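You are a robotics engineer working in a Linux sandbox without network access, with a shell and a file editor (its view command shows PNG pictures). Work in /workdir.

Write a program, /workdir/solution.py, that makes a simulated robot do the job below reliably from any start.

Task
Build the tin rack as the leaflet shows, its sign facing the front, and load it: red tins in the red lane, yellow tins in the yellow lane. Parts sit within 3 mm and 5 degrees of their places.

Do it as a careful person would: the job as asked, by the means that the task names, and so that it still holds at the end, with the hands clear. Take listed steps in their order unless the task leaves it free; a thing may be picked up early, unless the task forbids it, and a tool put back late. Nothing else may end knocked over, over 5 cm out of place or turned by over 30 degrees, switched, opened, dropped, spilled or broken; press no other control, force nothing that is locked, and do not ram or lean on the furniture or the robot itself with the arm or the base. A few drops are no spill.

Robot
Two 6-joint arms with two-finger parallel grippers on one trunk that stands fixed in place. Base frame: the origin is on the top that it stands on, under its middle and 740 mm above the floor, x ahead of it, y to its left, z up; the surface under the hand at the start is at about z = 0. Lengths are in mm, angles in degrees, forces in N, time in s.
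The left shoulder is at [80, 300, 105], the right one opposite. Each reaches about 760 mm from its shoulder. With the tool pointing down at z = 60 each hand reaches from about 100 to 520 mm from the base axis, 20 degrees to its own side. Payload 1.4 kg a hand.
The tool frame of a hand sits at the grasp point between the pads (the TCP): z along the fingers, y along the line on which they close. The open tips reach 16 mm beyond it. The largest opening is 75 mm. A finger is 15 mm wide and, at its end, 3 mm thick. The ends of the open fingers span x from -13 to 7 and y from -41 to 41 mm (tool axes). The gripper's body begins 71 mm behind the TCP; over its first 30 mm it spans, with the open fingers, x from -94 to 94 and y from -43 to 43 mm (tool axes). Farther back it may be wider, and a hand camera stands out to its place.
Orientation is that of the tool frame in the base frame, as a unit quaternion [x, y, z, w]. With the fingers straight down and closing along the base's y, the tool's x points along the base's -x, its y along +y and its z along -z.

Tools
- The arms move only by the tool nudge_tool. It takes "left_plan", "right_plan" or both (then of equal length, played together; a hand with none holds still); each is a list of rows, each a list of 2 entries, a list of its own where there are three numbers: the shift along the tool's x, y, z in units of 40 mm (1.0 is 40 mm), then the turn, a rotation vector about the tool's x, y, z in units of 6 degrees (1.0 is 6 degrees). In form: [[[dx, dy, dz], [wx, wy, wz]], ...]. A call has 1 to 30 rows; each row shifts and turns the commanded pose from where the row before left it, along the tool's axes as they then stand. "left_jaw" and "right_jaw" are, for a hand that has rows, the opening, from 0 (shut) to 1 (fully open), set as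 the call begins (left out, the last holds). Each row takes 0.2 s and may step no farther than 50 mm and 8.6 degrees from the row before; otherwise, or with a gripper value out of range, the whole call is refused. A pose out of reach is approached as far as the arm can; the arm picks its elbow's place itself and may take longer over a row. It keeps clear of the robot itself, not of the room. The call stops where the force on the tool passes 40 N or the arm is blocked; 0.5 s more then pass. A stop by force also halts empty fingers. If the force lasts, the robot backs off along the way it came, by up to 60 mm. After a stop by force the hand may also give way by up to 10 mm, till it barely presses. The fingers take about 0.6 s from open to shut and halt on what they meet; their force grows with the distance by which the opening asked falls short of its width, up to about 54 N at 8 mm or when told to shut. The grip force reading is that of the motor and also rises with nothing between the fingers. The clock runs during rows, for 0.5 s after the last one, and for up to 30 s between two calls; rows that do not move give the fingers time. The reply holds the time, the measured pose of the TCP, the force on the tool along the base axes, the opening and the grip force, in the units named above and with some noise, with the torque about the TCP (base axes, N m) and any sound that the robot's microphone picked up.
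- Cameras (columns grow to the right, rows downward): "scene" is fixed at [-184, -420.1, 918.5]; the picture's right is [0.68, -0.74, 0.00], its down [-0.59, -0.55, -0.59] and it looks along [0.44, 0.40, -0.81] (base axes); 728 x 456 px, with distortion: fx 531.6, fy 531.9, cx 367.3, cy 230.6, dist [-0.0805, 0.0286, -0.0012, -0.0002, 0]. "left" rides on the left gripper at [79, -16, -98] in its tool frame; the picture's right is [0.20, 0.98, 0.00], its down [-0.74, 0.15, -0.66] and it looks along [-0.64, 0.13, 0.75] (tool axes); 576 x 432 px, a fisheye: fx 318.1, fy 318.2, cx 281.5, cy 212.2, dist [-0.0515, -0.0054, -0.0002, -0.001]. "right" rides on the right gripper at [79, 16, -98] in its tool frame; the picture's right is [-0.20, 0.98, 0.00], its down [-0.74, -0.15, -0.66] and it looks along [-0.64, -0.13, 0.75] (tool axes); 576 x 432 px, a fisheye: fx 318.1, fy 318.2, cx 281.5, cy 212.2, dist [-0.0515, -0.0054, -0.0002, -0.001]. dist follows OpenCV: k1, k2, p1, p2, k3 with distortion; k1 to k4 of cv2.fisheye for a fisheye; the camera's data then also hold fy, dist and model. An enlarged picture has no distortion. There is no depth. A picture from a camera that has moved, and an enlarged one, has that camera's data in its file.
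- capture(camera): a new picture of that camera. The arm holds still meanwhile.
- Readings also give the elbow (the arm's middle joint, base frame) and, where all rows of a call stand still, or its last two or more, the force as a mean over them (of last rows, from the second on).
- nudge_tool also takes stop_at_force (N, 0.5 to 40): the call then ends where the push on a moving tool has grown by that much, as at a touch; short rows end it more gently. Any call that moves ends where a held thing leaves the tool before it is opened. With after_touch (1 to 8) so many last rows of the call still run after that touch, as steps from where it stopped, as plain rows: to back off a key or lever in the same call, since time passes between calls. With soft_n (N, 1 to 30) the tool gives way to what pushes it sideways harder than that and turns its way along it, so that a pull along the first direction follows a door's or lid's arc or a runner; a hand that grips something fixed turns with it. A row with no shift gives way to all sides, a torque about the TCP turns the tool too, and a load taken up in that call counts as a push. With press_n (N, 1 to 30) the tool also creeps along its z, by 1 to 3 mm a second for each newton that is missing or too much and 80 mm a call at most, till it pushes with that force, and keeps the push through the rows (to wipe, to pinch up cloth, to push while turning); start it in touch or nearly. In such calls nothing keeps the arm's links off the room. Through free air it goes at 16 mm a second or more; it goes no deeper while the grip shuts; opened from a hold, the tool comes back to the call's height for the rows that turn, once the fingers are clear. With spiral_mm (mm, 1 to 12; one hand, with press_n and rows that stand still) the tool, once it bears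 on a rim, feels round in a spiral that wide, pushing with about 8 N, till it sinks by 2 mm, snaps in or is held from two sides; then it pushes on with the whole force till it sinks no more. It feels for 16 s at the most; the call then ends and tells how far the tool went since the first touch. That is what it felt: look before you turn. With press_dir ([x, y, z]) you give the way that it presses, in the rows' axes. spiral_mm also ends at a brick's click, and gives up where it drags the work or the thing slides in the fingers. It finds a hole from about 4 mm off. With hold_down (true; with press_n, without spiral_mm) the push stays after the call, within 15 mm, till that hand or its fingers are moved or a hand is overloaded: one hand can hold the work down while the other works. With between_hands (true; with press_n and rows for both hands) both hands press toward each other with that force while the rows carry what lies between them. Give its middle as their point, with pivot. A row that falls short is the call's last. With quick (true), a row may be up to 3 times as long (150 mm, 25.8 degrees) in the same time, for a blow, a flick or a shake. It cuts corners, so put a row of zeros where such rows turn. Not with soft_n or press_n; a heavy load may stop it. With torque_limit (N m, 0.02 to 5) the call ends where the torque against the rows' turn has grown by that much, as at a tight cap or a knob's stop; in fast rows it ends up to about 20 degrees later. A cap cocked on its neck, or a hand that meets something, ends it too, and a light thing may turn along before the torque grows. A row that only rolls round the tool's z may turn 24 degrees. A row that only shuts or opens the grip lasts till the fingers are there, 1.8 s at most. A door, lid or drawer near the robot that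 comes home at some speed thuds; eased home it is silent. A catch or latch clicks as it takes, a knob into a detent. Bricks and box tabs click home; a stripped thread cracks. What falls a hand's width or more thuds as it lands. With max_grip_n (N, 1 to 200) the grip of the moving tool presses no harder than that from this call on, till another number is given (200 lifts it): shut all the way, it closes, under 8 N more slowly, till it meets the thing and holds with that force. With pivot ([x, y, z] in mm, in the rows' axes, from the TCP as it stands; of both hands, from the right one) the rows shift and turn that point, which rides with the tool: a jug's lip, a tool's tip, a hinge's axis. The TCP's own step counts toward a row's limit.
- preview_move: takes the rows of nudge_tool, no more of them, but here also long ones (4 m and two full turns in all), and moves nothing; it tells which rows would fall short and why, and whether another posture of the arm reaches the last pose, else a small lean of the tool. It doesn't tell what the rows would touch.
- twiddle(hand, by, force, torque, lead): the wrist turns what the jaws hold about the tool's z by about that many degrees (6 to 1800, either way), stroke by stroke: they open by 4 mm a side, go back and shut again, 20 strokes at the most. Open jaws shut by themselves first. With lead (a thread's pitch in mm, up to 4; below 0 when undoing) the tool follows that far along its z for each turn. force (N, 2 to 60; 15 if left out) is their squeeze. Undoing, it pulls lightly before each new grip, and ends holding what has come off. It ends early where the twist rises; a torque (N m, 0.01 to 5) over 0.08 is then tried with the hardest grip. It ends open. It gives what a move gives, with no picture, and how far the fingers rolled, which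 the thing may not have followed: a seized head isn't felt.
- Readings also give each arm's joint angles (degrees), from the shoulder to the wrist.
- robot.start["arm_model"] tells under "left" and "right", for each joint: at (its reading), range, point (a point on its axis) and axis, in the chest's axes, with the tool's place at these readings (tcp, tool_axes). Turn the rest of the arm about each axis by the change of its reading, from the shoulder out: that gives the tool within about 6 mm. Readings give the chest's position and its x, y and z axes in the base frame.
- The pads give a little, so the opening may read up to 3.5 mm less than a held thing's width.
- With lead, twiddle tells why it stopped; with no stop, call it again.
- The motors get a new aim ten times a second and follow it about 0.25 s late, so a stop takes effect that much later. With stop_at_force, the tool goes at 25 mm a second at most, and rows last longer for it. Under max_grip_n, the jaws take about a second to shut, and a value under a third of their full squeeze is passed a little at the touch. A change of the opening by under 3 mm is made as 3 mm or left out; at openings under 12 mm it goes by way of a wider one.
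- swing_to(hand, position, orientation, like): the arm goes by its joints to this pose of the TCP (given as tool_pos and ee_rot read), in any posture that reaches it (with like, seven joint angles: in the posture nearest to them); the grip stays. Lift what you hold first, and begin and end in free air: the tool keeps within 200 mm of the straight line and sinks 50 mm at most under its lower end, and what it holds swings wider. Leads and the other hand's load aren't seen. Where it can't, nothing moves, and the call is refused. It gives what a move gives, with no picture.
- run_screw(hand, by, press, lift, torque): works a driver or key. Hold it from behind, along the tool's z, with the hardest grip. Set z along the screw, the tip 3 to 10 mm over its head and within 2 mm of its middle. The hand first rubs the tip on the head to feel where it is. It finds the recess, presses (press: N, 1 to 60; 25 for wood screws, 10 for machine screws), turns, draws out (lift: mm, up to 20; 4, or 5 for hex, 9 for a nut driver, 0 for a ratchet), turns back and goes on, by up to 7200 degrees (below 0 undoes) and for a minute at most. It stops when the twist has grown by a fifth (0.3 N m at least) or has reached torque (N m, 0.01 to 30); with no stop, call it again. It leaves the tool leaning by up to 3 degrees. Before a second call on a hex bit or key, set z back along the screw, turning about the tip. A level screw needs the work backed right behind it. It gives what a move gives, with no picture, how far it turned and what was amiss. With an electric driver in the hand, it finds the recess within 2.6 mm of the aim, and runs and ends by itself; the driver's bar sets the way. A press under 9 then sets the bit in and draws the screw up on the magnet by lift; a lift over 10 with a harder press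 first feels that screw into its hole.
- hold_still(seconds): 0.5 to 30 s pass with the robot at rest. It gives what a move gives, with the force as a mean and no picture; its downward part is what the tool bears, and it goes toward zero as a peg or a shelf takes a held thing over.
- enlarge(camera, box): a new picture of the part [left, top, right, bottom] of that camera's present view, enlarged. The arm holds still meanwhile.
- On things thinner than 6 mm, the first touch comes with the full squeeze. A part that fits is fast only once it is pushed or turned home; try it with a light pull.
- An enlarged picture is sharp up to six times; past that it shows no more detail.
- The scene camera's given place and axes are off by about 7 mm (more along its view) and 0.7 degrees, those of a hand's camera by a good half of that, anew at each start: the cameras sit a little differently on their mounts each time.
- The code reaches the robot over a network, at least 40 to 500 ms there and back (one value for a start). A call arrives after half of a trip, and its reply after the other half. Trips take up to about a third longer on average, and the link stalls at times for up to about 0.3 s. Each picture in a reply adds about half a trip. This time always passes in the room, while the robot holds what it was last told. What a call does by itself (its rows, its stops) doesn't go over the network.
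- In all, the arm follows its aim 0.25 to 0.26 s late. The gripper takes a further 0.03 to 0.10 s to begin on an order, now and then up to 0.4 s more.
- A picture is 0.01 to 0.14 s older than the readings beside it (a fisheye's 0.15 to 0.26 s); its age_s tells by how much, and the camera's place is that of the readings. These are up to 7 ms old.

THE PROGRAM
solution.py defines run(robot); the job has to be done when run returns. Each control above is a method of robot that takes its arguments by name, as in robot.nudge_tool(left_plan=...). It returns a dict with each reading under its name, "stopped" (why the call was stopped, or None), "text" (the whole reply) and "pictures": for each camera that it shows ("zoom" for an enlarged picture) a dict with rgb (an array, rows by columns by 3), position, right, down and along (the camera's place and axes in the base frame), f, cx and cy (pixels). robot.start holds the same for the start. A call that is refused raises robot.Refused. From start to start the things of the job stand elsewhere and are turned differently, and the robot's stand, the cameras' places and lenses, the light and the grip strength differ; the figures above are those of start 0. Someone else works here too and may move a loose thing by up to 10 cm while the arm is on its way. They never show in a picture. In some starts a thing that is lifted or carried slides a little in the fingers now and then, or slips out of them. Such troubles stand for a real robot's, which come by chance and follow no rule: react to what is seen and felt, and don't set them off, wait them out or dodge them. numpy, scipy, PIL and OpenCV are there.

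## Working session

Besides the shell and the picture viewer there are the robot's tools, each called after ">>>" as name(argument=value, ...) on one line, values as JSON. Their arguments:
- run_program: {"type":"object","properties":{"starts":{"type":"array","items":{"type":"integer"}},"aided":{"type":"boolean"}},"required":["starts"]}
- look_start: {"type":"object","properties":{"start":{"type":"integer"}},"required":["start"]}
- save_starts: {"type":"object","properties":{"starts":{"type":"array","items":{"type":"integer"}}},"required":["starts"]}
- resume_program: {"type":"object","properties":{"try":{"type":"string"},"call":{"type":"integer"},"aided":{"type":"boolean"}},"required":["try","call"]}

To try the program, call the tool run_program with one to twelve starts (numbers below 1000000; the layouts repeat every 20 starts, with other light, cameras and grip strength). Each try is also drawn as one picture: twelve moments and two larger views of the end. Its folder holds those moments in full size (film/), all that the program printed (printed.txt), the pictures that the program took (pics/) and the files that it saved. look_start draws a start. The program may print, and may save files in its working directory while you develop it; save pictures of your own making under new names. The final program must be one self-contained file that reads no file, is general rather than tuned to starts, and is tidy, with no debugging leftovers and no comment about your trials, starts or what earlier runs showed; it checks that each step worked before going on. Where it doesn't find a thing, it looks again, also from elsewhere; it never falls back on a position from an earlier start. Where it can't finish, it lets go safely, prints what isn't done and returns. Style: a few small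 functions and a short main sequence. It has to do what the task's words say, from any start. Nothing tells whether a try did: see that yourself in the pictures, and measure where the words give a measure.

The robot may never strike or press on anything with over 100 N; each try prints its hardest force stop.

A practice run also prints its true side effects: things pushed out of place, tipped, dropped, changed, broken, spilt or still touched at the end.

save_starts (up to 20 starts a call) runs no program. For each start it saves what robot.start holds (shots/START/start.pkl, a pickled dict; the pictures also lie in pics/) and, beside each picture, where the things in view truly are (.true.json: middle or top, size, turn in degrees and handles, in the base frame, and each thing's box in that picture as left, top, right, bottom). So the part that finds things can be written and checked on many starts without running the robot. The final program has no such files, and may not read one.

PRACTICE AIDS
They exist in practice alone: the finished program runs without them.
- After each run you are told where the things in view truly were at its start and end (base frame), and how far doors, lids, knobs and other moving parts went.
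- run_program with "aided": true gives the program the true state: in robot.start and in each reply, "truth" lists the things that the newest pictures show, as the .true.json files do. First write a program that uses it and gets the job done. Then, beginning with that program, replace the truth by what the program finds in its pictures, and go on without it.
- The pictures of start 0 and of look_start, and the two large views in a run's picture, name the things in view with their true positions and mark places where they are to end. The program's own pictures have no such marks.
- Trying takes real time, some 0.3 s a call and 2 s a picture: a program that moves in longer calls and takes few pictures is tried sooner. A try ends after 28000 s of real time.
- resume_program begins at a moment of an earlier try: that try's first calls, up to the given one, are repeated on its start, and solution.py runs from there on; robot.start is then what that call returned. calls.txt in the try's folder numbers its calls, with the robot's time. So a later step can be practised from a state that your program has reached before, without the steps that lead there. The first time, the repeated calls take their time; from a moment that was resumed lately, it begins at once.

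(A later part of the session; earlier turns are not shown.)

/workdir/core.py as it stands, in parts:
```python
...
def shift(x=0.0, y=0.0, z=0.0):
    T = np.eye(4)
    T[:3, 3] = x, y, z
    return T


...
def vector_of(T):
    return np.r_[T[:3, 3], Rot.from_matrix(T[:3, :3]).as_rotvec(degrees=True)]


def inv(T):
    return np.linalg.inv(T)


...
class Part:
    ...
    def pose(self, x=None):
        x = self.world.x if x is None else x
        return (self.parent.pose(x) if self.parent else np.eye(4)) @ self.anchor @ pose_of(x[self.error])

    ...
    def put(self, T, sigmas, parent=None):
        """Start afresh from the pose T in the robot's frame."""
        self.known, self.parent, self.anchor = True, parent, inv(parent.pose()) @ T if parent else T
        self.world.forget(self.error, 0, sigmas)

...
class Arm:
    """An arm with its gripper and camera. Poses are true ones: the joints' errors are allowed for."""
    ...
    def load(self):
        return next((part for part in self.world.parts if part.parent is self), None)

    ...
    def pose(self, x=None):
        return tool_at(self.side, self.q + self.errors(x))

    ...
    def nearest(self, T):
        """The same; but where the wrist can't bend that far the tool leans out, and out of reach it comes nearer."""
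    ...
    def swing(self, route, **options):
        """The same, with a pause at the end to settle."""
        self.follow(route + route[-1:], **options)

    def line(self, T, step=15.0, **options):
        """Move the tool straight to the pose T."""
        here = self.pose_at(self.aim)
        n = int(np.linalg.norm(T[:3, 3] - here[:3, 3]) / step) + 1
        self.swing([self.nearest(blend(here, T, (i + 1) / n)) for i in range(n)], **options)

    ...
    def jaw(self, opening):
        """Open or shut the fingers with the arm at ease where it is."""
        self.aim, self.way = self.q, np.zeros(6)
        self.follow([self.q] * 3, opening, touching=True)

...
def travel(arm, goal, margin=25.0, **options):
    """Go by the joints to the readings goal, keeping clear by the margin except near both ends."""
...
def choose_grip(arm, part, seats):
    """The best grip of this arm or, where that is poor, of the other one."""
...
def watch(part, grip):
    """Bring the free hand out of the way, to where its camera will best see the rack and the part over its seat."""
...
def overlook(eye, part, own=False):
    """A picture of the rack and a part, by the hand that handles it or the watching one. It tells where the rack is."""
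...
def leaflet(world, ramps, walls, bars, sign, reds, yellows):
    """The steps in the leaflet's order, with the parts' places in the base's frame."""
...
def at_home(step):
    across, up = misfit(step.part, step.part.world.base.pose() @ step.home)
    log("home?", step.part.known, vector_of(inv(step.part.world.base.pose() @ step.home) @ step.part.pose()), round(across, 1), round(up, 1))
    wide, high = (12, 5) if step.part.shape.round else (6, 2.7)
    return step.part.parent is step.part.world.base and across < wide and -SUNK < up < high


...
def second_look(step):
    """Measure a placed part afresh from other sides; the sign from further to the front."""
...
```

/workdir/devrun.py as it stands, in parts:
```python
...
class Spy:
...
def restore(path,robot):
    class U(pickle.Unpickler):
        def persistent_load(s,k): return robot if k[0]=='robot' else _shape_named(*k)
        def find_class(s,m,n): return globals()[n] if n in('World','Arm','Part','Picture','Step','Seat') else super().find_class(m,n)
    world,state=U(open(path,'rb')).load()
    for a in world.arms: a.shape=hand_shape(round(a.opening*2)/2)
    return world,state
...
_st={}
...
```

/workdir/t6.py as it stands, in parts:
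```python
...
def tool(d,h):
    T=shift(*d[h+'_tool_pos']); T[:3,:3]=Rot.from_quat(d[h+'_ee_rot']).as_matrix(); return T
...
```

```bash
cd /workdir; ./mis.sh 055_start176 1 14 22; cat src/b_shapes.py
```

```text
== checkpoint 1 call 68 real 294 {'nudg': 93, 'prev': 35, 'capt': 46, 'enla': 13}
home? True [ -83.52 -430.94 -7.08 4.08 2.01 -49.89] 506.9 -1.5
PREVIEW left hand would fall short: row 9, 10, 11, 12, 13, 14, 15, 16, 17, 18 (row 9: the arm would meet the other arm; short by 4.0 mm and 7.0 degrees; another posture o
PREVIEW left hand would fall short: row 10, 11, 12, 13, 14, 15, 16, 17, 18 (row 10: the arm would meet the other arm; short by 5.0 mm and 6.0 degrees; another posture of 
PREVIEW left hand would fall short: row 9, 10, 11, 12, 13, 14, 15, 16, 17, 18 (row 9: the arm would meet the other arm; short by 3.0 mm and 6.0 degrees; another posture o
PREVIEW left hand would fall short: row 9, 10, 11, 12, 13, 14, 15, 16, 17, 18 (row 9: the arm would meet the other arm; short by 3.0 mm and 7.0 degrees; another posture o
PREVIEW left hand would fall short: row 9, 10, 11, 12, 13, 14, 15, 16, 17, 18 (row 9: the arm would meet the other arm; short by 4.0 mm and 7.0 degrees; another posture o
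PREVIEW left hand would fall short: row 10, 11, 12, 13, 14, 15, 16, 17, 18 (row 10: the arm would meet the other arm; short by 5.0 mm and 6.0 degrees; another posture of 
PREVIEW left hand would fall short: row 9, 10, 11, 12, 13, 14, 15, 16, 17, 18 (row 9: the arm would meet the other arm; short by 3.0 mm and 6.0 degrees; another posture o
PREVIEW left hand would fall short: row 9, 10, 11, 12, 13, 14, 15, 16, 17, 18 (row 9: the arm would meet the other arm; short by 3.0 mm and 7.0 degrees; another posture o
PREVIEW left hand would fall short: row 9, 10, 11, 12, 13, 14, 15, 16, 17, 18 (row 9: the arm would meet the other arm; short by 4.0 mm and 7.0 degrees; another posture o
PREVIEW left hand would fall short: row 10, 11, 12, 13, 14, 15, 16, 17, 18 (row 10: the arm would meet the other arm; short by 5.0 mm and 6.0 degrees; another posture of 
PREVIEW left hand would fall short: row 9, 10, 11, 12, 13, 14, 15, 16, 17, 18 (row 9: the arm would meet the other arm; short by 3.0 mm and 6.0 degrees; another posture o
PREVIEW left hand would fall short: row 9, 10, 11, 12, 13, 14, 15, 16, 17, 18 (row 9: the arm would meet the other arm; short by 3.0 mm and 7.0 degrees; another posture o
MISHAP there is no clear way
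== checkpoint 1m1 call 80 real 302 {'nudg': 93, 'prev': 42, 'capt': 46, 'enla': 13}
home? True [ -83.52 -430.94 -7.08 4.08 2.01 -49.89] 506.9 -1.5
PREVIEW left hand would fall short: row 9, 10, 11, 12, 13, 14, 15, 16, 17, 18 (row 9: the arm would meet the other arm; short by 4.0 mm and 7.0 degrees; another posture o
PREVIEW left hand would fall short: row 10, 11, 12, 13, 14, 15, 16, 17, 18 (row 10: the arm would meet the other arm; short by 5.0 mm and 6.0 degrees; another posture of 
PREVIEW left hand would fall short: row 9, 10, 11, 12, 13, 14, 15, 16, 17, 18 (row 9: the arm would meet the other arm; short by 3.0 mm and 6.0 degrees; another posture o
PREVIEW left hand would fall short: row 9, 10, 11, 12, 13, 14, 15, 16, 17, 18 (row 9: the arm would meet the other arm; short by 3.0 mm and 7.0 degrees; another posture o
PREVIEW left hand would fall short: row 9, 10, 11, 12, 13, 14, 15, 16, 17, 18 (row 9: the arm would meet the other arm; short by 4.0 mm and 7.0 degrees; another posture o
PREVIEW left hand would fall short: row 10, 11, 12, 13, 14, 15, 16, 17, 18 (row 10: the arm would meet the other arm; short by 5.0 mm and 6.0 degrees; another posture of 
PREVIEW left hand would fall short: row 9, 10, 11, 12, 13, 14, 15, 16, 17, 18 (row 9: the arm would meet the other arm; short by 3.0 mm and 6.0 degrees; another posture o
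PREVIEW left hand would fall short: row 9, 10, 11, 12, 13, 14, 15, 16, 17, 18 (row 9: the arm would meet the other arm; short by 3.0 mm and 7.0 degrees; another posture o
PREVIEW left hand would fall short: row 9, 10, 11, 12, 13, 14, 15, 16, 17, 18 (row 9: the arm would meet the other arm; short by 4.0 mm and 7.0 degrees; another posture o
PREVIEW left hand would fall short: row 10, 11, 12, 13, 14, 15, 16, 17, 18 (row 10: the arm would meet the other arm; short by 5.0 mm and 6.0 degrees; another posture of 
PREVIEW left hand would fall short: row 9, 10, 11, 12, 13, 14, 15, 16, 17, 18 (row 9: the arm would meet the other arm; short by 3.0 mm and 6.0 degrees; another posture o
PREVIEW left hand would fall short: row 9, 10, 11, 12, 13, 14, 15, 16, 17, 18 (row 9: the arm would meet the other arm; short by 3.0 mm and 7.0 degrees; another posture o
MISHAP there is no clear way
== checkpoint 1m2 call 92 real 308 {'nudg': 93, 'prev': 48, 'capt': 46, 'enla': 13}
PREVIEW left hand would fall short: row 9, 10, 11, 12, 13, 14, 15, 16, 17, 18 (row 9: the arm would meet the other arm; short by 4.0 mm and 7.0 degrees; another posture o
PREVIEW left hand would fall short: row 10, 11, 12, 13, 14, 15, 16, 17, 18 (row 10: the arm would meet the other arm; short by 5.0 mm and 6.0 degrees; another posture of 
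PREVIEW left hand would fall short: row 9, 10, 11, 12, 13, 14, 15, 16, 17, 18 (row 9: the arm would meet the other arm; short by 3.0 mm and 6.0 degrees; another posture o
PREVIEW left hand would fall short: row 9, 10, 11, 12, 13, 14, 15, 16, 17, 18 (row 9: the arm would meet the other arm; short by 3.0 mm and 7.0 degrees; another posture o
PREVIEW left hand would fall short: row 9, 10, 11, 12, 13, 14, 15, 16, 17, 18 (row 9: the arm would meet the other arm; short by 4.0 mm and 7.0 degrees; another posture o
PREVIEW left hand would fall short: row 10, 11, 12, 13, 14, 15, 16, 17, 18 (row 10: the arm would meet the other arm; short by 5.0 mm and 6.0 degrees; another posture of 


# ---------------------------------------------------------------- shapes of the parts

TOP, BOARD, PITCH, WALL_Y, RAMP_Y, SIGN_Y = 21.0, 9.0, 80.0, 9.5, 5.5, -111.85
FOOT, TAB, LOW, HIGH, NOTCH = 3.0, 9.3, 59.2, 83.0, 92.0
RAMP_LOW, RAMP_HIGH, TIN_R, LABEL_R, LABEL = 16.0, 32.0, 26.5, 26.0, 30.5
SLOPE = (RAMP_HIGH - RAMP_LOW) / 152
RIM_R, RIM_X, BEAD = 26.5, 35.0, 1.3
FINGER_FRONT = [(6.07, 3.56, 12), (6.32, 4.8, 4), (6.58, 6.18, -5), (6.83, 7.7, -14), (7.08, 11.25, -23),
                (7.33, 14.72, -32), (7.59, 18.21, -41), (7.84, 21.69, -50)]
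FINGER_BACK = [(-9.52, 12), (-14.87, 6), (-19.75, 0), (-25.05, -8), (-30.44, -16), (-37.53, -26)]
FINGER_CUTS = [(-7, 3, 16), (-20, 5.5, 0), (-29, 7.7, -14), (-48, 18, -40), (-80, 25, -68)]


def hull(points):
    """The bounding planes (outward normal, offset) of the convex solid round the points."""
    return np.unique(ConvexHull(points).equations.round(5), axis=0)


def corners(xs, ys, zs):
    return np.array([(x, y, z) for x in xs for y in ys for z in zs], float)


def dots(a, b, step):
    n = max(1, int(np.linalg.norm(np.subtract(b, a)) / step))
    return a + (np.arange(n)[:, None] + 0.5) / n * np.subtract(b, a)


class Shape:
    """A thing in its own frame: x along its length, z up.

    edges: rows of point, direction and the normals of the two faces that meet there, each as long
    as its face is wide. solids: convex pieces. rim: points for keeping clear. painted: how far from
    its middle the faces have its colour.
    """

    def __init__(self, name, colour=None):
        self.name, self.colour, self.painted, self.round, self.thickness = name, colour, 0.0, False, 0.0
        self.edges, self.solids, self.rim = np.zeros((0, 12)), [], np.zeros((0, 3))

    def edge(self, a, b, face, other, step=3.0):
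        along = np.subtract(b, a) / np.linalg.norm(np.subtract(b, a))
        self.edges = np.vstack([self.edges] + [np.r_[p, along, face, other] for p in dots(a, b, step)])

    def outline(self, x0, x1, y0, y1, z):
        ring = [(x0, y0, z), (x1, y0, z), (x1, y1, z), (x0, y1, z)]
        for a, b in zip(ring, ring[1:] + ring[:1]):
            self.edge(a, b, 99 * Z, 99 * Z, 4.0)

    def solid(self, points):
        self.solids.append(hull(points))
        self.rim = np.vstack([self.rim, points])
        return self

    def foot(self, length, inset):
        """The tapered lowest millimetres of a part that goes into the base. Its edges count only as outlines."""
        signs = np.array([(-1, -1, 0), (1, -1, 0), (1, 1, 0), (-1, 1, 0)])
        upper = signs * (length / 2, self.thickness / 2, 0) + FOOT * Z
        lower = upper - signs * (*inset, 0) - FOOT * Z
        for i, out in enumerate((-X, -Y, X, Y)):
            taper = (FOOT * out - inset[i % 2] * Z) / 99
            self.edge(upper[i - 1], upper[i], 9 * out, taper)
            self.edge(lower[i - 1], lower[i], -Z, taper)
        return self.solid(np.vstack([upper, lower]))

    def add(self, other, T):
        turned = (other.edges.reshape(-1, 4, 3) @ T[:3, :3].T).reshape(-1, 12)
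        self.edges = np.vstack([self.edges, turned + np.r_[T[:3, 3], np.zeros(9)]])
        self.solids += [planes @ inv(T) for planes in other.solids]
        self.rim = np.vstack([self.rim, apply(T, other.rim)])


def prism(name, colour, profile, thickness, pieces):
    """A board cut to an anticlockwise profile in x and z; pieces are convex parts of that profile."""
    shape, half = Shape(name, colour), thickness / 2 * Y
    shape.painted, shape.thickness = np.inf, thickness
    ring = np.array([(x, 0, z) for x, z in profile], float)
    sides = np.roll(ring, -1, 0) - ring
    faces = np.cross(Y, sides)
    for i, (a, side, face) in enumerate(zip(ring, sides, faces)):
        if np.linalg.norm(side) > 5 and not a[2] == a[2] + side[2] == FOOT:
            for s in (-1, 1):
                shape.edge(a + s * half, a + side + s * half, 25 * s * Y, face * thickness / np.linalg.norm(face))
        sharp = np.cross(sides[i - 1], side)[1] < -0.5 * np.linalg.norm(side) * np.linalg.norm(sides[i - 1])
        if sharp and a[2] != FOOT:
            shape.edge(a - 0.8 * half, a + 0.8 * half, faces[i - 1], face, 2.0)
        shape.rim = np.vstack([shape.rim, dots(a - half, a + side - half, 20), dots(a + half, a + side + half, 20)])
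    for piece in pieces:
        shape.solid([(x, y, z) for x, z in piece for y in (-half[1], half[1])])
    return shape


def notch(x, mouth, depth):
    """A notch with a lead-in, run through from +x to -x when it is cut downward (depth below 0)."""
    s = -np.sign(depth)
    side = [(5.3, mouth), (3.45, mouth - s * 4), (3.45, mouth + depth)]
    return [(x + s * w, z) for w, z in side] + [(x - s * w, z) for w, z in side[::-1]]


def box2(x0, x1, z0, z1):
    return [(x0, z0), (x1, z0), (x1, z1), (x0, z1)]


def base_shape():
    shape = Shape("base", "blue").solid(corners((-100, 100), (-122, 122), (0, TOP)))
    shape.thickness = PITCH - 35.4
    shape.rim = np.vstack([shape.rim, corners((-100, 100), range(-117, 118, 6), [0]),
                           corners(range(-96, 97, 6), (-122, 122), [0])])
    shape.outline(-100, 100, -122.2, 122, TOP)
    shape.outline(-70.6, 70.6, SIGN_Y - 1.8, SIGN_Y + 1.8, TOP)
    for x in (-PITCH, 0, PITCH):
        shape.outline(x - 3.4, x + 3.4, WALL_Y - 85.9, WALL_Y + 85.9, TOP)
    for x in (-PITCH / 2, PITCH / 2):
        shape.outline(x - 17.7, x + 17.7, RAMP_Y - 76.7, RAMP_Y + 76.7, TOP)
        shape.outline(x - 30.2, x + 30.2, -102.9, -76.5, TOP)
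    return shape


def wall_shape():
    profile = ([(-85, FOOT), (85, FOOT), (85, TAB), (105, TAB), (105, HIGH)] + notch(NOTCH, HIGH, -12)
               + [(74, HIGH), (-66, LOW)] + notch(-NOTCH, LOW, -12) + [(-105, LOW), (-105, TAB), (-85, TAB)])
    pieces = [box2(-85, 85, FOOT, TAB + 1), box2(-105, 105, TAB, LOW),
              [(-66, LOW), (105, LOW - 1), (105, HIGH), (74, HIGH)]]
    return prism("wall", "wood", profile, 6, pieces).foot(170, (1.5, 1.5))


def bar_shape():
    notches = [point for x in (-PITCH, 0, PITCH) for point in notch(x, 0, 16)]
    return prism("cross bar", "green", [(-98, 0)] + notches + [(98, 0), (98, 36), (-98, 36)], 6, [box2(-98, 98, 0, 36)])


def sign_shape():
    """The sign is mostly seen edge-on, so the short edges across it get more samples."""
    shape = prism("sign", "cream", box2(-70, 70, FOOT, 36), 3, [box2(-70, 70, FOOT, 36)]).foot(140, (1.5, 0.7))
    across = shape.edges[abs(shape.edges[:, 4]) > 0.9]
    shape.edges = np.vstack([shape.edges] + [across + np.r_[y * Y, np.zeros(9)] for y in (-0.6, -0.3, 0.3, 0.6)])
    return shape


def ramp_shape():
    profile = [(-76, FOOT), (76, FOOT), (76, RAMP_HIGH), (-76, RAMP_LOW)]
    return prism("ramp", "brown", profile, 34, [profile]).foot(152, (1.5, 1.5))


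def tin_shape(colour):
    """A tin about its middle; its edges are those of the paper label and the outlines of its two beads."""
    shape = Shape(colour + " tin", colour)
    shape.painted, shape.round, shape.thickness = LABEL + 1, True, 2 * TIN_R
    out = [np.array([0, np.cos(a), np.sin(a)]) for a in np.radians(np.arange(0, 360, 7.5))]
    for before, n, after in zip(np.roll(out, 1, 0), out, np.roll(out, -1, 0)):
        shape.edge(LABEL_R * n - LABEL * X, LABEL_R * n + LABEL * X, (before + n) / 99, (n + after) / 99)
        for s in (-1, 1):
            shape.edge(LABEL_R * n + s * LABEL * X, LABEL_R * after + s * LABEL * X, 8 * n, 8 * n)
            across = [np.cos(a) * n + np.sin(a) * s * X for a in np.radians(np.arange(-15, 76, 15))]
            for inner, m, outer in zip(across[::2], across[1::2], across[2::2]):
                point = (RIM_R - BEAD) * n + (RIM_X - BEAD) * s * X + BEAD * m
                shape.edge(point + before - after, point + after - before, inner / 99, outer / 99, 9.0)
    return shape.solid([LABEL_R * n + x * X for n in out[::3] for x in (-35, 35)])


def board_shape(loaded):
    """The parts board with its rails, bare or with the six plates standing in them."""
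    shape = Shape("parts board", "green").solid(corners((-140, 140), (-135, 135), (0, BOARD)))
    shape.outline(-140, 140, -135, 135, BOARD)
    for plate, y in PLATES:
        shape.solid(corners((-60, 60), (y - 8, y + 8), (0, BOARD + (20 if plate is WALL else 12))))
        if loaded:
            shape.add(plate, shift(0, y, BOARD))
    return shape


@lru_cache(None)
def hand_shape(opening):
    """The gripper in the tool frame; its edges are the fingers' outlines."""
    shape = Shape("hand")
    for s in (-1, 1):
        front = [(x, s * (opening / 2 + t), z) for x, t, z in FINGER_FRONT]
        back = [(x, s * (opening / 2 + 0.7), z) for x, z in FINGER_BACK]
        for line in (front, back):
            for a, b in zip(line, line[1:]):
                shape.edge(a, b, 0 * Z, 0 * Z, 2.5)
        cuts = [corners((x, 7), (s * opening / 2, s * (opening / 2 + t)), [z]) for x, t, z in FINGER_CUTS]
        for a, b in zip(cuts, cuts[1:]):
            shape.solid(np.vstack([a, (a + b) / 2, b]))
    shape.solid(corners((-86, -40, 8), (-50, -25, 0, 25, 50), (-68, -110)))
    shape.rim = np.vstack([shape.rim, CAMERA_BOX, corners((-80, -8), (-35, 35), (-150, -200))])
    return shape


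CAMERA_BOX = corners((65, 95), (-30, 0, 30), (-84, -112))
BASE, WALL, BAR, SIGN, RAMP = base_shape(), wall_shape(), bar_shape(), sign_shape(), ramp_shape()
TINS = {colour: tin_shape(colour) for colour in ("red", "yellow")}
PLATES = [(SIGN, -115), (BAR, -69), (BAR, -23), (WALL, 23), (WALL, 69), (WALL, 115)]
KIT, BARE_BOARD = board_shape(True), board_shape(False)
```

```bash
cd /workdir; for f in runs/05[1-5]*/log.txt; do n=$(grep -n "== checkpoint 8 " $f | head -1 | cut -d: -f1); [ -n "$n" ] && echo "$(dirname $f | cut -c6-) $(head -n $n $f | grep "^home" | tail -1 | sed 's/  */ /g')"; done
```

```text
051_start125 home? True [-0.67 1.16 0.88 -0.31 0.15 0.1 ] 1.6 1.1
051_start126 home? True [ 0.32 0.08 -0.23 2.59 0.04 0.02] 1.6 -0.1
051_start128 home? True [-1.54 0.92 1.6 0.7 0.67 0.26] 2.0 2.4
051_start129 home? True [ 0.38 -0.06 0.4 -0.1 -0.07 -0.07] 0.4 0.5
051_start130 home? True [ 2.34 -0.78 2.2 2.3 0.02 0.15] 3.4 2.3
051_start132 home? True [-0.23 0.02 0.44 -0.08 0.11 0.07] 0.3 0.6
051_start133 home? True [-0.36 0.72 0.35 3.54 0.13 0.05] 1.6 0.6
051_start134 home? True [-0.88 -0.02 0.24 0.02 -0.62 -0.54] 1.5 1.0
051_start135 home? True [ 0.28 -0.05 0.58 -0.43 0.21 0.07] 0.5 0.8
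051_start136 home? True [ 0.28 1.2 0.98 -0.23 0.07 0.1 ] 1.5 1.1
051_start137 home? True [-0.5 0.36 -0.05 4.93 0.02 0.01] 2.8 0.1
051_start138 home? True [-0.98 -0.07 0.49 -0.09 -0.28 -0.33] 1.2 0.8
052_start139 home? True [-1.12 -0.28 0.92 -0.15 -0.46 -0.28] 1.5 1.5
052_start140 home? True [ 0.27 0.16 0.13 2.52 0.14 -0.02] 1.5 0.4
052_start141 home? True [-0.48 -0.19 0.1 5.09 -0.02 -0.01] 3.4 0.2
052_start142 home? True [-0.16 0.03 0.2 -0.14 0.01 0.02] 0.2 0.2
052_start143 home? True [ 0.29 -0.07 0.53 0.05 -0.21 0.14] 0.4 0.8
052_start144 home? True [ 0.36 0.86 -0.66 4.21 -1.15 -0.52] 2.5 0.8
052_start145 home? True [ 0.54 -0.1 0.38 0.14 -0.54 -0.26] 0.7 1.0
052_start146 home? True [ 0.56 0.25 -0.16 3.76 0.01 -0.01] 2.2 -0.0
052_start147 home? True [-1.07 -0.15 0.58 3.28 -0.15 -0.12] 2.6 0.8
052_start148 home? True [ 0.43 0.2 0.09 -0.03 0.13 0.03] 0.6 0.3
052_start155 home? True [-1.91 0.47 1.83 3.84 0.12 0.11] 2.8 2.1
052_start171 home? True [-0.74 -0.93 0.08 5.06 -0.33 -0.14] 4.4 0.6
053_start149 home? True [-0.28 0.49 0.22 6.19 -0.04 -0.04] 3.5 0.4
053_start150 home? True [-0.83 0.04 1.74 5.91 0.3 0.07] 3.8 2.2
053_start152 home? True [-0.59 0.06 0.04 3.67 0.17 0.06] 2.4 0.3
053_start153 home? True [0.62 0.13 0.25 3.28 0.11 0. ] 2.1 0.5
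053_start156 home? True [ 0.56 -0.28 0.41 0.04 0.15 0.05] 0.7 0.6
053_start157 home? True [-0.21 0.47 -0.71 3.47 -0.6 -0.23] 2.1 0.1
053_start158 home? True [-0.3 -0.14 0.66 -0.02 -0. -0.23] 0.5 0.7
053_start159 home? True [-1.18 -0.46 1.27 0.15 -0.42 -0.17] 1.6 1.8
053_start160 home? True [-0.01 0.47 0.03 6. 0.07 0.06] 3.4 0.3
053_start163 home? True [-0.55 0.09 0.35 5.45 0.24 0.09] 3.5 0.8
053_start175 home? True [-1.01 -0.4 1.43 4.12 -0.29 -0.16] 3.4 1.9
054_start154 home? True [-0.66 0.61 0.2 6.24 -0.25 -0.11] 3.6 0.6
054_start161 home? True [-0.07 0.4 0.3 -0.31 0.03 -0.14] 0.8 0.3
054_start162 home? True [-0.65 -0.33 1.32 2.98 -0.16 0.08] 2.4 1.6
054_start164 home? True [-0.33 -0.44 1.18 3.72 -0.08 -0.06] 2.9 1.4
054_start165 home? True [ 0.33 -0.05 0.58 3.04 -0.23 -0.15] 2.2 0.9
054_start166 home? True [ 1.2 -0.11 0.84 -0.06 -0.34 0.13] 1.2 1.3
054_start167 home? True [0.18 0.23 0.15 3.33 0.2 0.06] 2.0 0.5
054_start168 home? True [-0.78 -0.05 0.27 2.99 -0.79 -0.25] 2.6 1.3
054_start169 home? True [ 0.79 -0.06 0.21 -0.32 0.05 -0.1 ] 0.9 0.3
054_start170 home? True [ 1.22 0.22 0.99 6.36 0.09 -0. ] 4.0 1.2
054_start172 home? True [ 0.27 0.15 -0.61 -0.38 0.2 -0.11] 0.7 -0.4
054_start174 home? True [ 0.18 0.57 0.12 6.18 -0.32 -0.13] 3.5 0.6
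055_start173 home? True [ 0.59 -0.19 0.15 0.13 0.06 -0.02] 0.7 0.2
055_start176 home? True [-0.09 0.88 0.45 -0.55 -0.27 0.06] 1.3 0.8
055_start177 home? True [ 0.29 -0.24 0.24 2.46 -0.24 -0.08] 1.9 0.6
055_start178 home? True [-2.02 1.41 1.71 -0.94 0.62 0.29] 2.9 2.5
055_start179 home? True [-0.58 -0.2 0.79 0.14 -0.52 0. ] 0.9 1.4
055_start180 home? True [-0.48 0.01 -0.09 -0.25 0.23 0.06] 0.5 0.2
055_start183 home? True [-0.74 -0.53 1.13 2.49 -0.08 -0. ] 2.2 1.3
055_start187 home? True [-1.04 0.19 0.43 3.73 -0.15 -0.08] 2.5 0.7
055_start188 home? True [-0.94 -0.02 0.22 -0.25 -0.9 -0.42] 1.6 1.3
055_start189 home? True [-0.66 0.31 0.47 0.03 -0.13 -0.03] 0.8 0.6
055_start191 home? True [-0.73 0.2 0.22 3.4 -0.27 -0.1 ] 2.2 0.6
055_start195 home? True [ 0.18 -0.27 0.66 -0.2 -0.13 -0.06] 0.4 0.8
```

```bash
cd /workdir; f=$(ls shots/0/*true.json shots/0/pics/*true.json 2>/dev/null | head -1); python3 -c "
import json,glob
for f in glob.glob('shots/0/**/*true.json',recursive=True):
    d=json.load(open(f))
    for t in (d if isinstance(d,list) else d.get('things',d)):
        if 'sign' in str(t) or 'ramp' in str(t): print(f,t)
" | cut -c1-420 | head -8; for r in 054_start170 054_start167 054_start169; do D=runs/$r; n=$(grep -n "== checkpoint 8 " $D/log.txt | head -1 | cut -d: -f1); sed -n "$((n-24)),$((n))p" $D/log.txt | sed 's/  */ /g' | cut -c1-150; echo; done; sed -n 80,130p devrun.py
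```

```text
shots/0/pics/000_scene.true.json {'name': 'lane ramp', 'centre': [279.0, -310.0, 25.0], 'size': [34.0, 152.0, 32.0], 'yaw': 80.0, 'tilt': 0, 'foot_top_z': [9.0, 41.0], 'box': [462, 312, 525, 374]}
shots/0/pics/000_scene.true.json {'name': 'lane ramp', 'centre': [317.0, -409.0, 25.0], 'size': [34.0, 152.0, 32.0], 'yaw': 47.0, 'tilt': 0, 'foot_top_z': [9.0, 41.0], 'box': [502, 347, 591, 375]}
shots/0/pics/000_scene.true.json {'name': 'rack sign', 'centre': [275.0, 241.0, 27.0], 'size': [140.0, 3.0, 36.0], 'yaw': -9.0, 'tilt': 0, 'foot_top_z': [9.0, 45.0], 'box': [256, 165, 311, 205]}
shots/0/pics/000_right.true.json {'name': 'lane ramp', 'centre': [279.0, -310.0, 25.0], 'size': [34.0, 152.0, 32.0], 'yaw': 80.0, 'tilt': 0, 'foot_top_z': [9.0, 41.0], 'box': [76, -120, 261, 90]}
shots/0/pics/000_right.true.json {'name': 'lane ramp', 'centre': [317.0, -409.0, 25.0], 'size': [34.0, 152.0, 32.0], 'yaw': 47.0, 'tilt': 0, 'foot_top_z': [9.0, 41.0], 'box': [38, -54, 163, 166]}
shots/0/pics/000_right.true.json {'name': 'rack sign', 'centre': [275.0, 241.0, 27.0], 'size': [140.0, 3.0, 36.0], 'yaw': -9.0, 'tilt': 0, 'foot_top_z': [9.0, 45.0]}
shots/0/pics/000_left.true.json {'name': 'lane ramp', 'centre': [279.0, -310.0, 25.0], 'size': [34.0, 152.0, 32.0], 'yaw': 80.0, 'tilt': 0, 'foot_top_z': [9.0, 41.0]}
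shots/0/pics/000_left.true.json {'name': 'lane ramp', 'centre': [317.0, -409.0, 25.0], 'size': [34.0, 152.0, 32.0], 'yaw': 47.0, 'tilt': 0, 'foot_top_z': [9.0, 41.0]}
 o165 l base 0.86/0.71/160 d [-1.21 -0.85 0.66 -0.06 0.14 -0.02] s [2.69 1.52 2.51 0.21 0.54 0.33] 0.1s
 o166 r sign 0.96/0.86/49 d [-0.08 -0.06 -0.07 0.01 0.04 -0.03] s [1.07 0.25 1.13 0.16 0.75 0.13] 0.1s
 o167 l sign 0.89/0.22/44 d [ 0.01 -0. -0.1 0.01 -0.04 0.01] s [0.91 0.09 0.82 0.1 0.52 0.08] 0.2s
seen [-0.16 0.21 0.06 0.31 0.08 0.04] 0.2
#324 467s l 3 {'left_jaw': 0.2} p [191.1 -13.8 43.8] f [-1. 1. -1.] q [ 68 23 95 59 86 -17] g 13.0 
#325 469s l 5 p [189.8 -11.5 97.4] f [ 1. 1. -1.] q [ 68 21 85 70 86 -17] g 13.0 
#327 471s l 8 {'left_jaw': 1.0} p [187.8 65.8 242.8] f [-0. -2. 2.] q [65 -9 86 78 99 13] g 75.0 
#329 475s r 12 {'right_jaw': 1.0} p [ 202.9 -107.4 244.9] f [ 0. -1. -1.] q [ 46 -17 93 77 85 22] g 75.0 
 o168 l base 0.73/0.55/255 d [ 2.49 0.33 2.41 -0.13 -0.67 0.61] s [2.7 1.66 2.78 0.22 0.46 0.29] 0.6s
 o169 r base 0.77/0.58/268 d [-1.59 4.58 2.9 0.2 0.44 -0.35] s [2.31 2.35 3.05 0.37 0.32 0.36] 0.7s
 o170 l base 0.70/0.55/253 d [ 1.97 7.52 3.56 0.21 -0.55 0.7 ] s [4.04 3.43 2.78 0.22 0.46 2.02] 0.8s
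 o171 r base 0.79/0.60/268 d [-1.77 4.41 2.9 0.17 0.48 -0.22] s [3.79 3.81 3.05 0.37 0.32 2.03] 0.9s
 o172 l base 0.71/0.55/257 d [ 1.89 4.46 3.6 0.22 -0.63 0.71] s [3.05 2.13 2.79 0.22 0.46 0.4 ] 0.7s
doubt (3, 3, 0, 0, 0, 2) right 0.69 against 0.74 True
 o172 l sign 0.79/0.35/114 d [ 2.27 -0.82 1.91 2.14 0.24 0.23] s [2.07 1.06 3.04 2.02 1.53 0.59] 0.3s
 o173 r sign 0.79/0.22/117 d [ 3.31 0.1 -5.28 -0.52 -1.2 -0.62] s [1.28 0.81 1.6 1.27 0.55 0.2 ] 0.3s
 o174 l sign 0.81/0.39/114 d [-9.72 0.02 -1.7 1.68 0.36 0.25] s [6.35 6.09 4.27 3.62 3.37 5.03] 0.7s
 o175 r sign 0.88/0.19/115 d [ 4.06 3.85 -5.93 3.91 -1.62 -0.72] s [2.53 2.27 3.26 3.05 1.18 0.37] 0.3s
doubt (6, 6, 3, 3, 3, 5) left 0.66 against 0.67 True
 o175 r sign 0.97/0.90/120 d [ 1.21 0.23 0.98 6.37 0.1 -0. ] s [6.35 6.09 4.26 3.62 3.37 5.03] 0.7s
 o176 l sign 0.71/0.06/109 d [-3.6 4.09 -5.77 1.74 2.88 1. ] s [1.03 1.06 1.69 0.84 0.85 0.34] 0.2s
doubt (6, 6, 3, 3, 3, 5) right 0.72 against 0.67 True
NOTE second look True
home? True [ 1.22 0.22 0.99 6.36 0.09 -0. ] 4.0 1.2
== checkpoint 8 call 331 real 1125 {'nudg': 563, 'prev': 61, 'capt': 201, 'enla': 108}

felt [-0.76 -0.63 0.73 -0.29 -0.19 -0.18] 1.0
 o190 r base 0.71/0.58/143 d [-0.52 -4.32 -0.66 -0.3 -0.02 0.14] s [0.77 1.34 0.43 0.19 0.07 0.26] 0.4s
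 o191 l base 0.75/0.56/83 d [ 0.48 -0.64 1.16 0.04 -0.15 0.07] s [2.62 1.56 2.42 0.28 0.52 0.32] 0.5s
 o192 r sign 0.78/0.44/64 d [ 2.62 2.27 2.17 0.29 -0.15 0.03] s [2.6 1.53 2.28 0.29 0.89 0.3 ] 0.3s
 o193 l sign 0.89/0.19/45 d [-0.27 -0.02 -0.41 0.01 -0.11 -0. ] s [0.92 0.14 1.03 0.11 0.57 0.09] 0.2s
 o194 r sign 0.78/0.39/63 d [2.6 2.13 2.87 0.32 0.26 0.08] s [3.61 1.53 2.73 0.29 5.08 0.3 ] 0.3s
 o195 l sign 0.89/0.35/45 d [-0.47 -0.01 -1.15 0.01 -0.31 0. ] s [1.9 0.14 1.62 0.11 0.89 0.09] 0.2s
doubt (2.5, 0, 1.5, 0, 5, 0) right 0.68 against 0.71 True
 o195 l sign 0.80/0.51/40 d [ 4.93 -0.02 -0.57 0.01 0.71 0.01] s [2.7 0.14 1.88 0.11 5.05 0.1 ] 0.2s
 o196 r sign 0.65/0.35/62 d [ 1.1 0.6 -0.82 0.06 0.28 0.03] s [2.47 1.54 2.34 0.29 1.01 0.3 ] 0.3s
doubt (2.5, 0, 1.5, 0, 5, 0) left 0.62 against 0.71 True
seen [ 3.08 2.53 3.13 -0.06 -0.3 -0.09] 3.5
#420 724s l 3 {'left_jaw': 0.2} p [182.5 59.3 45.6] f [-1. 0. 0.] q [ 66 10 111 58 89 -22] g 12.9 
#421 726s l 5 p [182.7 60.1 98.6] f [-1. 1. -2.] q [ 66 8 102 70 89 -22] g 13.1 
#423 730s l 18 {'left_jaw': 1.0} p [152.3 125.6 243.1] f [-0. 1. 1.] q [ 49 -44 114 70 90 76] g 75.0 
#425 733s r 8 {'right_jaw': 1.0} p [189.9 -74.8 247.8] f [ 1. -1. -0.] q [ 54 -14 90 75 85 21] g 75.0 
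 o197 l base 0.70/0.44/394 d [-2.14 7.19 2.85 0.2 -0.24 0.92] s [2.47 2.28 3.32 0.36 0.4 0.36] 0.7s
 o198 r base 0.65/0.45/255 d [-4.67 5.5 4.39 0.33 0.66 -0.12] s [2.43 2.4 3.07 0.3 0.38 0.34] 0.8s
 o199 l base 0.69/0.47/394 d [-2.12 7.17 2.85 0.14 -0.33 0.86] s [3.89 3.77 3.32 0.36 0.4 2.03] 1.1s
 o200 r base 0.67/0.50/254 d [-4.3 5.8 4.06 0.2 0.6 -0.13] s [3.86 3.85 3.07 0.31 0.38 2.03] 1.0s
 o201 l sign 0.86/0.82/115 d [-0.07 -0.22 0.52 2.89 0.08 0. ] s [2.07 1.06 3.03 2.02 1.53 0.59] 0.2s
 o202 r sign 0.94/0.92/120 d [ 0.34 0.44 -0.44 0.46 0.14 0.07] s [0.41 0.67 0.82 0.89 0.61 0.31] 0.1s
NOTE second look True
home? True [0.18 0.23 0.15 3.33 0.2 0.06] 2.0 0.5
== checkpoint 8 call 427 real 1653 {'nudg': 798, 'prev': 137, 'capt': 278, 'enla': 111}

#394 663s l 2 p [221.6 89.4 43.2] f [-1. 1. 1.] q [ 58 7 116 55 90 -34] g 2.3 
#395 665s l 5 p [220.9 87.8 43.3] f [-1. 3. -1.] q [ 58 7 115 55 90 -33] g 2.3 
felt [-1.53 -0.44 0.51 0.24 0.1 -0.27] 0.6
 o182 r base 0.92/0.80/139 d [-0.09 0.13 -0.08 -0.05 -0. 0.02] s [0.84 0.97 0.89 0.13 0.1 0.23] 0.1s
 o183 l base 0.94/0.79/114 d [-0.34 -0.99 0.29 -0.08 0.03 0.03] s [2.51 1.87 2.56 0.36 0.46 0.36] 0.1s
 o184 r sign 1.00/1.00/63 d [ 0.62 0.05 -0.27 0.04 -0.08 0.02] s [1.07 0.29 1.18 0.18 0.73 0.13] 0.1s
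 o185 l sign 0.93/0.68/44 d [-0.37 0.02 -0.22 0. 0.05 0.01] s [0.56 0.1 0.56 0.09 0.34 0.07] 0.1s
seen [ 0.61 0.08 -0.18 0.49 0.01 -0.25] -0.2
#398 668s l 3 {'left_jaw': 0.2} p [217.3 88.4 43.5] f [-2. 1. -0.] q [ 58 7 115 56 89 -33] g 12.9 
#399 670s l 5 p [216.1 89.8 98.7] f [ 0. -1. -1.] q [ 58 4 106 68 89 -34] g 12.9 
#401 674s l 13 {'left_jaw': 1.0} p [200.9 151.5 240.9] f [ 0. -0. -1.] q [ 36 -27 101 76 84 24] g 74.9 
#403 677s r 8 {'right_jaw': 1.0} p [220.3 -44.9 246.8] f [-1. -1. -4.] q [51 -7 86 72 83 23] g 74.9 
 o186 l base 0.62/0.37/427 d [-1.33 0.87 3.4 0.53 -0.2 0.16] s [2.23 2.55 3.12 0.43 0.31 0.34] 0.7s
 o187 r base 0.83/0.73/248 d [-3.07 0.91 1.96 0.01 0.39 -0.08] s [2.58 2.48 3.38 0.31 0.4 0.32] 0.7s
 o188 l base 0.74/0.62/400 d [-1.11 3.89 2.75 -0.07 -0.56 0.11] s [3.74 3.94 3.12 0.43 0.31 2.03] 1.0s
 o189 r base 0.83/0.72/284 d [-0.02 -3. 2.08 -0.04 0.28 0.15] s [2.92 2.78 3.42 0.31 0.41 0.43] 0.9s
doubt (3, 3, 0, 0, 0, 2) left 0.75 against 0.72 True
 o189 r base 0.83/0.75/247 d [-3.23 0.66 1.98 -0.01 0.35 -0.06] s [3.96 3.9 3.38 0.31 0.4 2.03] 1.0s
 o190 l base 0.78/0.62/316 d [ 0.05 3.16 2.73 -0.06 -0.5 0.17] s [2.61 2.99 3.12 0.43 0.31 0.43] 0.8s
doubt (3, 3, 0, 0, 0, 2) right 0.76 against 0.75 True
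 o190 l sign 1.00/1.00/120 d [ 0.75 -0.14 0.13 -0.5 -0.25 -0.26] s [2.07 1.06 3.03 2.02 1.53 0.59] 0.1s
 o191 r sign 0.99/0.97/120 d [0.15 0.1 0.13 0.18 0.32 0.17] s [0.49 0.72 0.86 0.73 0.47 0.29] 0.1s
NOTE second look True
home? True [ 0.79 -0.06 0.21 -0.32 0.05 -0.1 ] 0.9 0.3
== checkpoint 8 call 405 real 1380 {'nudg': 755, 'prev': 72, 'capt': 245, 'enla': 135}

    checkpoint(f"{_st['k']}m{_st['n']}",_st['world'],(_st['found'],_st['k']))
    if _st['n']>=_st['cfg'].get('mishaps',9): raise KeyboardInterrupt
def run(robot):
    robot=Spy(robot)
    cfg=eval(open('/workdir/cfg.txt').read())
    if cfg.get('resume'):
        path=glob.glob('/workdir/runs/%s*/ck_%s_*.pkl'%cfg['resume'])[0]
        world,(found,k0)=restore(path,robot); world.__dict__.setdefault('leaflet',[450,world.base.pose()[1,3]]); robot.n=int(path.split('_')[-1][:-4])
        if 'm' in str(cfg['resume'][1]):
            real=advance
            def once(step): globals()['advance']=real; raise Mishap('resumed')
            globals()['advance']=once
    else:
        world=World(robot); found=survey(world); k0=0
        for p in world.parts: log(p.shape.name,vector_of(p.pose()))
    steps=leaflet(world,*found); _st.update(world=world,found=found,cfg=cfg,all=0)
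    try:
        for k,step in enumerate(steps):
            if k0<=k<cfg.get('until',99) and k not in cfg.get('skip',()):
                _st.update(k=k,n=0); checkpoint(k,world,(found,k))
                try: do(step)
                except KeyboardInterrupt:
                    back_off(world)
                    if any(a.load for a in world.arms) or _st['all']>=14 or not world.base.known: raise
                    print('SKIPPED step',k)
    except (KeyboardInterrupt,Mishap) as e: print('STOPPED at step',k,e); return
    checkpoint(min(cfg.get('until',99),len(steps)),world,(found,cfg.get('until',99)))
    if 'until' not in cfg:
        try: secure(steps)
        except Mishap as e: print('SECURE',e)
        withdraw(world)
    print('done, real',round(time.time()-robot.t0))
```

```bash
cd /workdir; cat build.py
cat > exp_tail.py <<'E'

def sign_truth(world,tag):
    r=world.robot.capture(camera='scene')
    for t in r.get('truth',[]):
        if t['name'] in('rack sign',): print(tag,{k:t[k] for k in('centre','yaw','tilt','foot_top_z','size')})
def run(robot):
    robot=Spy(robot)
    cfg=eval(open('/workdir/cfg.txt').read())
    path=glob.glob('/workdir/runs/%s*/ck_%s_*.pkl'%cfg['resume'])[0]
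    world,(found,k0)=restore(path,robot); robot.n=int(path.split('_')[-1][:-4])
    steps=leaflet(world,*found); _st.update(world=world,found=found,cfg=cfg,all=0,k=7,n=0)
    step=steps[7]; sign,base=step.part,world.base
    r=robot.capture(camera='scene')
    for t in r.get('truth',[]): print(t['name'],t['centre'],t['yaw'],t['tilt'])
    for offset in cfg['offsets']:
        sign.put(base.pose()@step.home,(1,0.3,0.3,0.3,0.3,0.3),base)
        grip=choose_grip(step.arm,sign,step.seats); arm=grip.arm
        goal=lambda back: shift(z=4)@base.pose()@step.home@shift(y=offset)@grip.tool@shift(z=-back)
        watch(sign,grip)
        travel(arm,arm.nearest(goal(45)),opening=17)
        overlook(arm.other,sign); overlook(arm,sign,True)
        arm.line(goal(22)); overlook(arm,sign,True)
        arm.line(goal(8)); arm.hover2(arm.nearest(goal(0)))
        overlook(arm,sign,True)
        off=lambda: vector_of(inv(base.pose()@step.home)@arm.pose()@inv(grip.tool))
        a=off(); arm.jaw(0); b=off(); sign_truth(world,'  shut'); overlook(arm,sign,True); b2=off(); arm.jaw(13); c=off(); sign_truth(world,'  open')
        arm.line(arm.pose()@shift(z=-55))
        print('offset',offset,'before',a,'shut',b[1].round(2),b2[1].round(2),'open',c[1].round(2))
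        second_look(step); at_home(step)
        print('  measured',vector_of(inv(base.pose()@step.home)@sign.pose())); sign_truth(world,'  after')
def _hover2(self,goal):
    for i in range(3):
        self.swing([goal])
Arm.hover2=_hover2
E
cat devrun.py exp_tail.py > exp_sign.py; python3 build.py exp_sign.py; echo "{'resume':('054_start170',8),'offsets':[0.7,2.2,-0.8,0.7]}" > cfg.txt
```

```text
import sys,glob,re
parts=sorted(f for f in glob.glob('/workdir/src/[a-x]_*.py'))
s=''.join(open(f).read() for f in parts)
open('/workdir/core.py','w').write(s)
if sys.argv[1:]==['final']:
    s=''.join(l for l in s.splitlines(True) if not re.match(r'\s*(if .*: )?log\(',l))
    assert not re.search(r'(?<![\w.])(log|trouble)\(',s)
else:
    for extra in sys.argv[1:]: s+='\n'+open(extra).read()
open('/workdir/solution.py','w').write(s)
```

>>> resume_program(try="054_start170", call=331, aided=true)

```text
start 170: the program ran to its end; ended at 585 s after 105 calls; force stops 0; side effects: none; picture: runs/056_start170/film.png
truly, at the start (base frame, mm): tin rack base middle [323.0, 0.0, 11.0], turned -83.0 degrees; lane wall middle [342.0, 420.0, 51.0], turned -89.0 degrees; lane wall middle [343.0, 374.0, 51.0], turned -89.0 degrees; lane wall middle [344.0, 328.0, 51.0], turned -89.0 degrees; cross bar middle [344.0, 282.0, 27.0], turned 1.0 degrees; cross bar middle [345.0, 236.0, 27.0], turned 1.0 degrees; lane ramp middle [314.0, -375.0, 25.0], turned -95.0 degrees; lane ramp middle [346.0, -490.0, 22.0], turned 172.0 degrees; tomato paste tin middle [241.0, -187.0, 36.0], turned -100.0 degrees; tomato paste tin middle [329.0, -194.0, 36.0], turned -100.0 degrees; tomato paste tin middle [416.0, -201.0, 36.0], turned -100.0 degrees; chilli paste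 tin middle [233.0, -287.0, 36.0], turned -100.0 degrees; chilli paste tin middle [321.0, -294.0, 36.0], turned -100.0 degrees; chilli paste tin middle [408.0, -301.0, 36.0], turned -101.0 degrees; rack sign middle [346.0, 190.0, 27.0], turned 1.0 degrees; plywood parts board middle [344.0, 305.0, 15.0], turned -89.0 degrees
truly, at the end (base frame, mm): tin rack base middle [323.0, 0.0, 11.0], turned -83.0 degrees; lane wall middle [343.0, -78.0, 54.0], turned -83.0 degrees; lane wall middle [334.0, 2.0, 54.0], turned -82.0 degrees; lane wall middle [324.0, 81.0, 54.0], turned -83.0 degrees; cross bar middle [425.0, 14.0, 85.0], turned -83.0 degrees; cross bar middle [242.0, -10.0, 61.0], turned -83.0 degrees; lane ramp middle [324.0, 41.0, 31.0], turned -83.0 degrees; lane ramp middle [333.0, -38.0, 31.0], turned -83.0 degrees; tomato paste tin middle [241.0, -187.0, 36.0], turned -95.0 degrees; tomato paste tin middle [329.0, -194.0, 36.0], turned -98.0 degrees; tomato paste tin middle [416.0, -201.0, 36.0], turned -96.0 degrees; chilli paste tin middle [233.0, -287.0, 36.0], turned -96.0 degrees; chilli paste tin middle [321.0, -294.0, 36.0], turned -100.0 degrees; chilli paste tin middle [408.0, -301.0, 36.0], turned -104.0 degrees; rack sign middle [213.0, -14.0, 29.0], turned -82.0 degrees; tin board middle [320.0, -307.0, 9.0], turned -95.0 degrees

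cross bar [425.0, 13.0, 85.0] -83.0 0
cross bar [242.0, -10.0, 61.0] -83.0 0
lane ramp [324.0, 41.0, 31.0] -83.0 0
lane ramp [333.0, -38.0, 31.0] -83.0 0
tomato paste tin [241.0, -187.0, 36.0] -95.0 90
tomato paste tin [329.0, -194.0, 36.0] -98.0 90
tomato paste tin [416.0, -201.0, 36.0] -96.0 90
chilli paste tin [233.0, -287.0, 36.0] -96.0 90
chilli paste tin [321.0, -294.0, 36.0] -100.0 90
chilli paste tin [408.0, -301.0, 36.0] -104.0 90
rack sign [212.0, -14.0, 29.0] -83.0 7
tin board [320.0, -307.0, 9.0] -95.0 0
  shut {'centre': [213.0, -14.0, 29.0], 'yaw': -82.0, 'tilt': 0, 'foot_top_z': [11.0, 47.0], 'size': [140.0, 3.0, 36.0]}
  open {'centre': [213.0, -14.0, 29.0], 'yaw': -82.0, 'tilt': 0, 'foot_top_z': [11.0, 47.0], 'size': [140.0, 3.0, 36.0]}
offset 0.7 before [ 1.76  0.79  4.24  0.16 -0.13  0.15] shut 0.89 0.37 open 0.41
  measured [ 0.96  1.25 -1.63 -0.19 -0.44  0.02]
  after {'centre': [213.0, -14.0, 29.0], 'yaw': -82.0, 'tilt': 0, 'foot_top_z': [11.0, 47.0], 'size': [140.0, 3.0, 36.0]}
  shut {'centre': [214.0, -14.0, 29.0], 'yaw': -83.0, 'tilt': 1, 'foot_top_z': [11.0, 47.0], 'size': [140.0, 3.0, 36.0]}
  open {'centre': [213.0, -14.0, 29.0], 'yaw': -83.0, 'tilt': 0, 'foot_top_z': [11.0, 47.0], 'size': [140.0, 3.0, 36.0]}
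offset 2.2 before [ 1.12  0.47  3.38 -0.19  0.04 -0.04] shut 0.71 0.13 open -0.81
  measured [-0.77  0.69  1.38 -0.27  0.38  0.15]
  after {'centre': [213.0, -14.0, 29.0], 'yaw': -83.0, 'tilt': 0, 'foot_top_z': [11.0, 47.0], 'size': [140.0, 3.0, 36.0]}
  shut {'centre': [213.0, -14.0, 29.0], 'yaw': -82.0, 'tilt': 0, 'foot_top_z': [11.0, 47.0], 'size': [140.0, 3.0, 36.0]}
  open {'centre': [213.0, -14.0, 29.0], 'yaw': -83.0, 'tilt': 0, 'foot_top_z': [11.0, 47.0], 'size': [140.0, 3.0, 36.0]}
offset -0.8 before [ 1.22 -1.65  3.6  -0.17 -0.05  0.09] shut 0.88 0.63 open 1.23
  measured [ 6.95  2.89  3.3  -1.1   2.66  1.4 ]
  after {'centre': [213.0, -14.0, 29.0], 'yaw': -83.0, 'tilt': 0, 'foot_top_z': [11.0, 47.0], 'size': [140.0, 3.0, 36.0]}
  shut {'centre': [213.0, -14.0, 29.0], 'yaw': -82.0, 'tilt': 0, 'foot_top_z': [11.0, 47.0], 'size': [140.0, 3.0, 36.0]}
  open {'centre': [213.0, -14.0, 29.0], 'yaw': -82.0, 'tilt': 0, 'foot_top_z': [11.0, 47.0], 'size': [140.0, 3.0, 36.0]}
offset 0.7 before [ 0.87 -0.24  3.26 -0.37 -0.1   0.1 ] shut 1.56 0.79 open 1.7
  measured [ 1.05  1.17 -1.61 -0.18 -0.43  0.06]
  after {'centre': [213.0, -14.0, 29.0], 'yaw': -82.0, 'tilt': 0, 'foot_top_z': [11.0, 47.0], 'size': [140.0, 3.0, 36.0]}
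```

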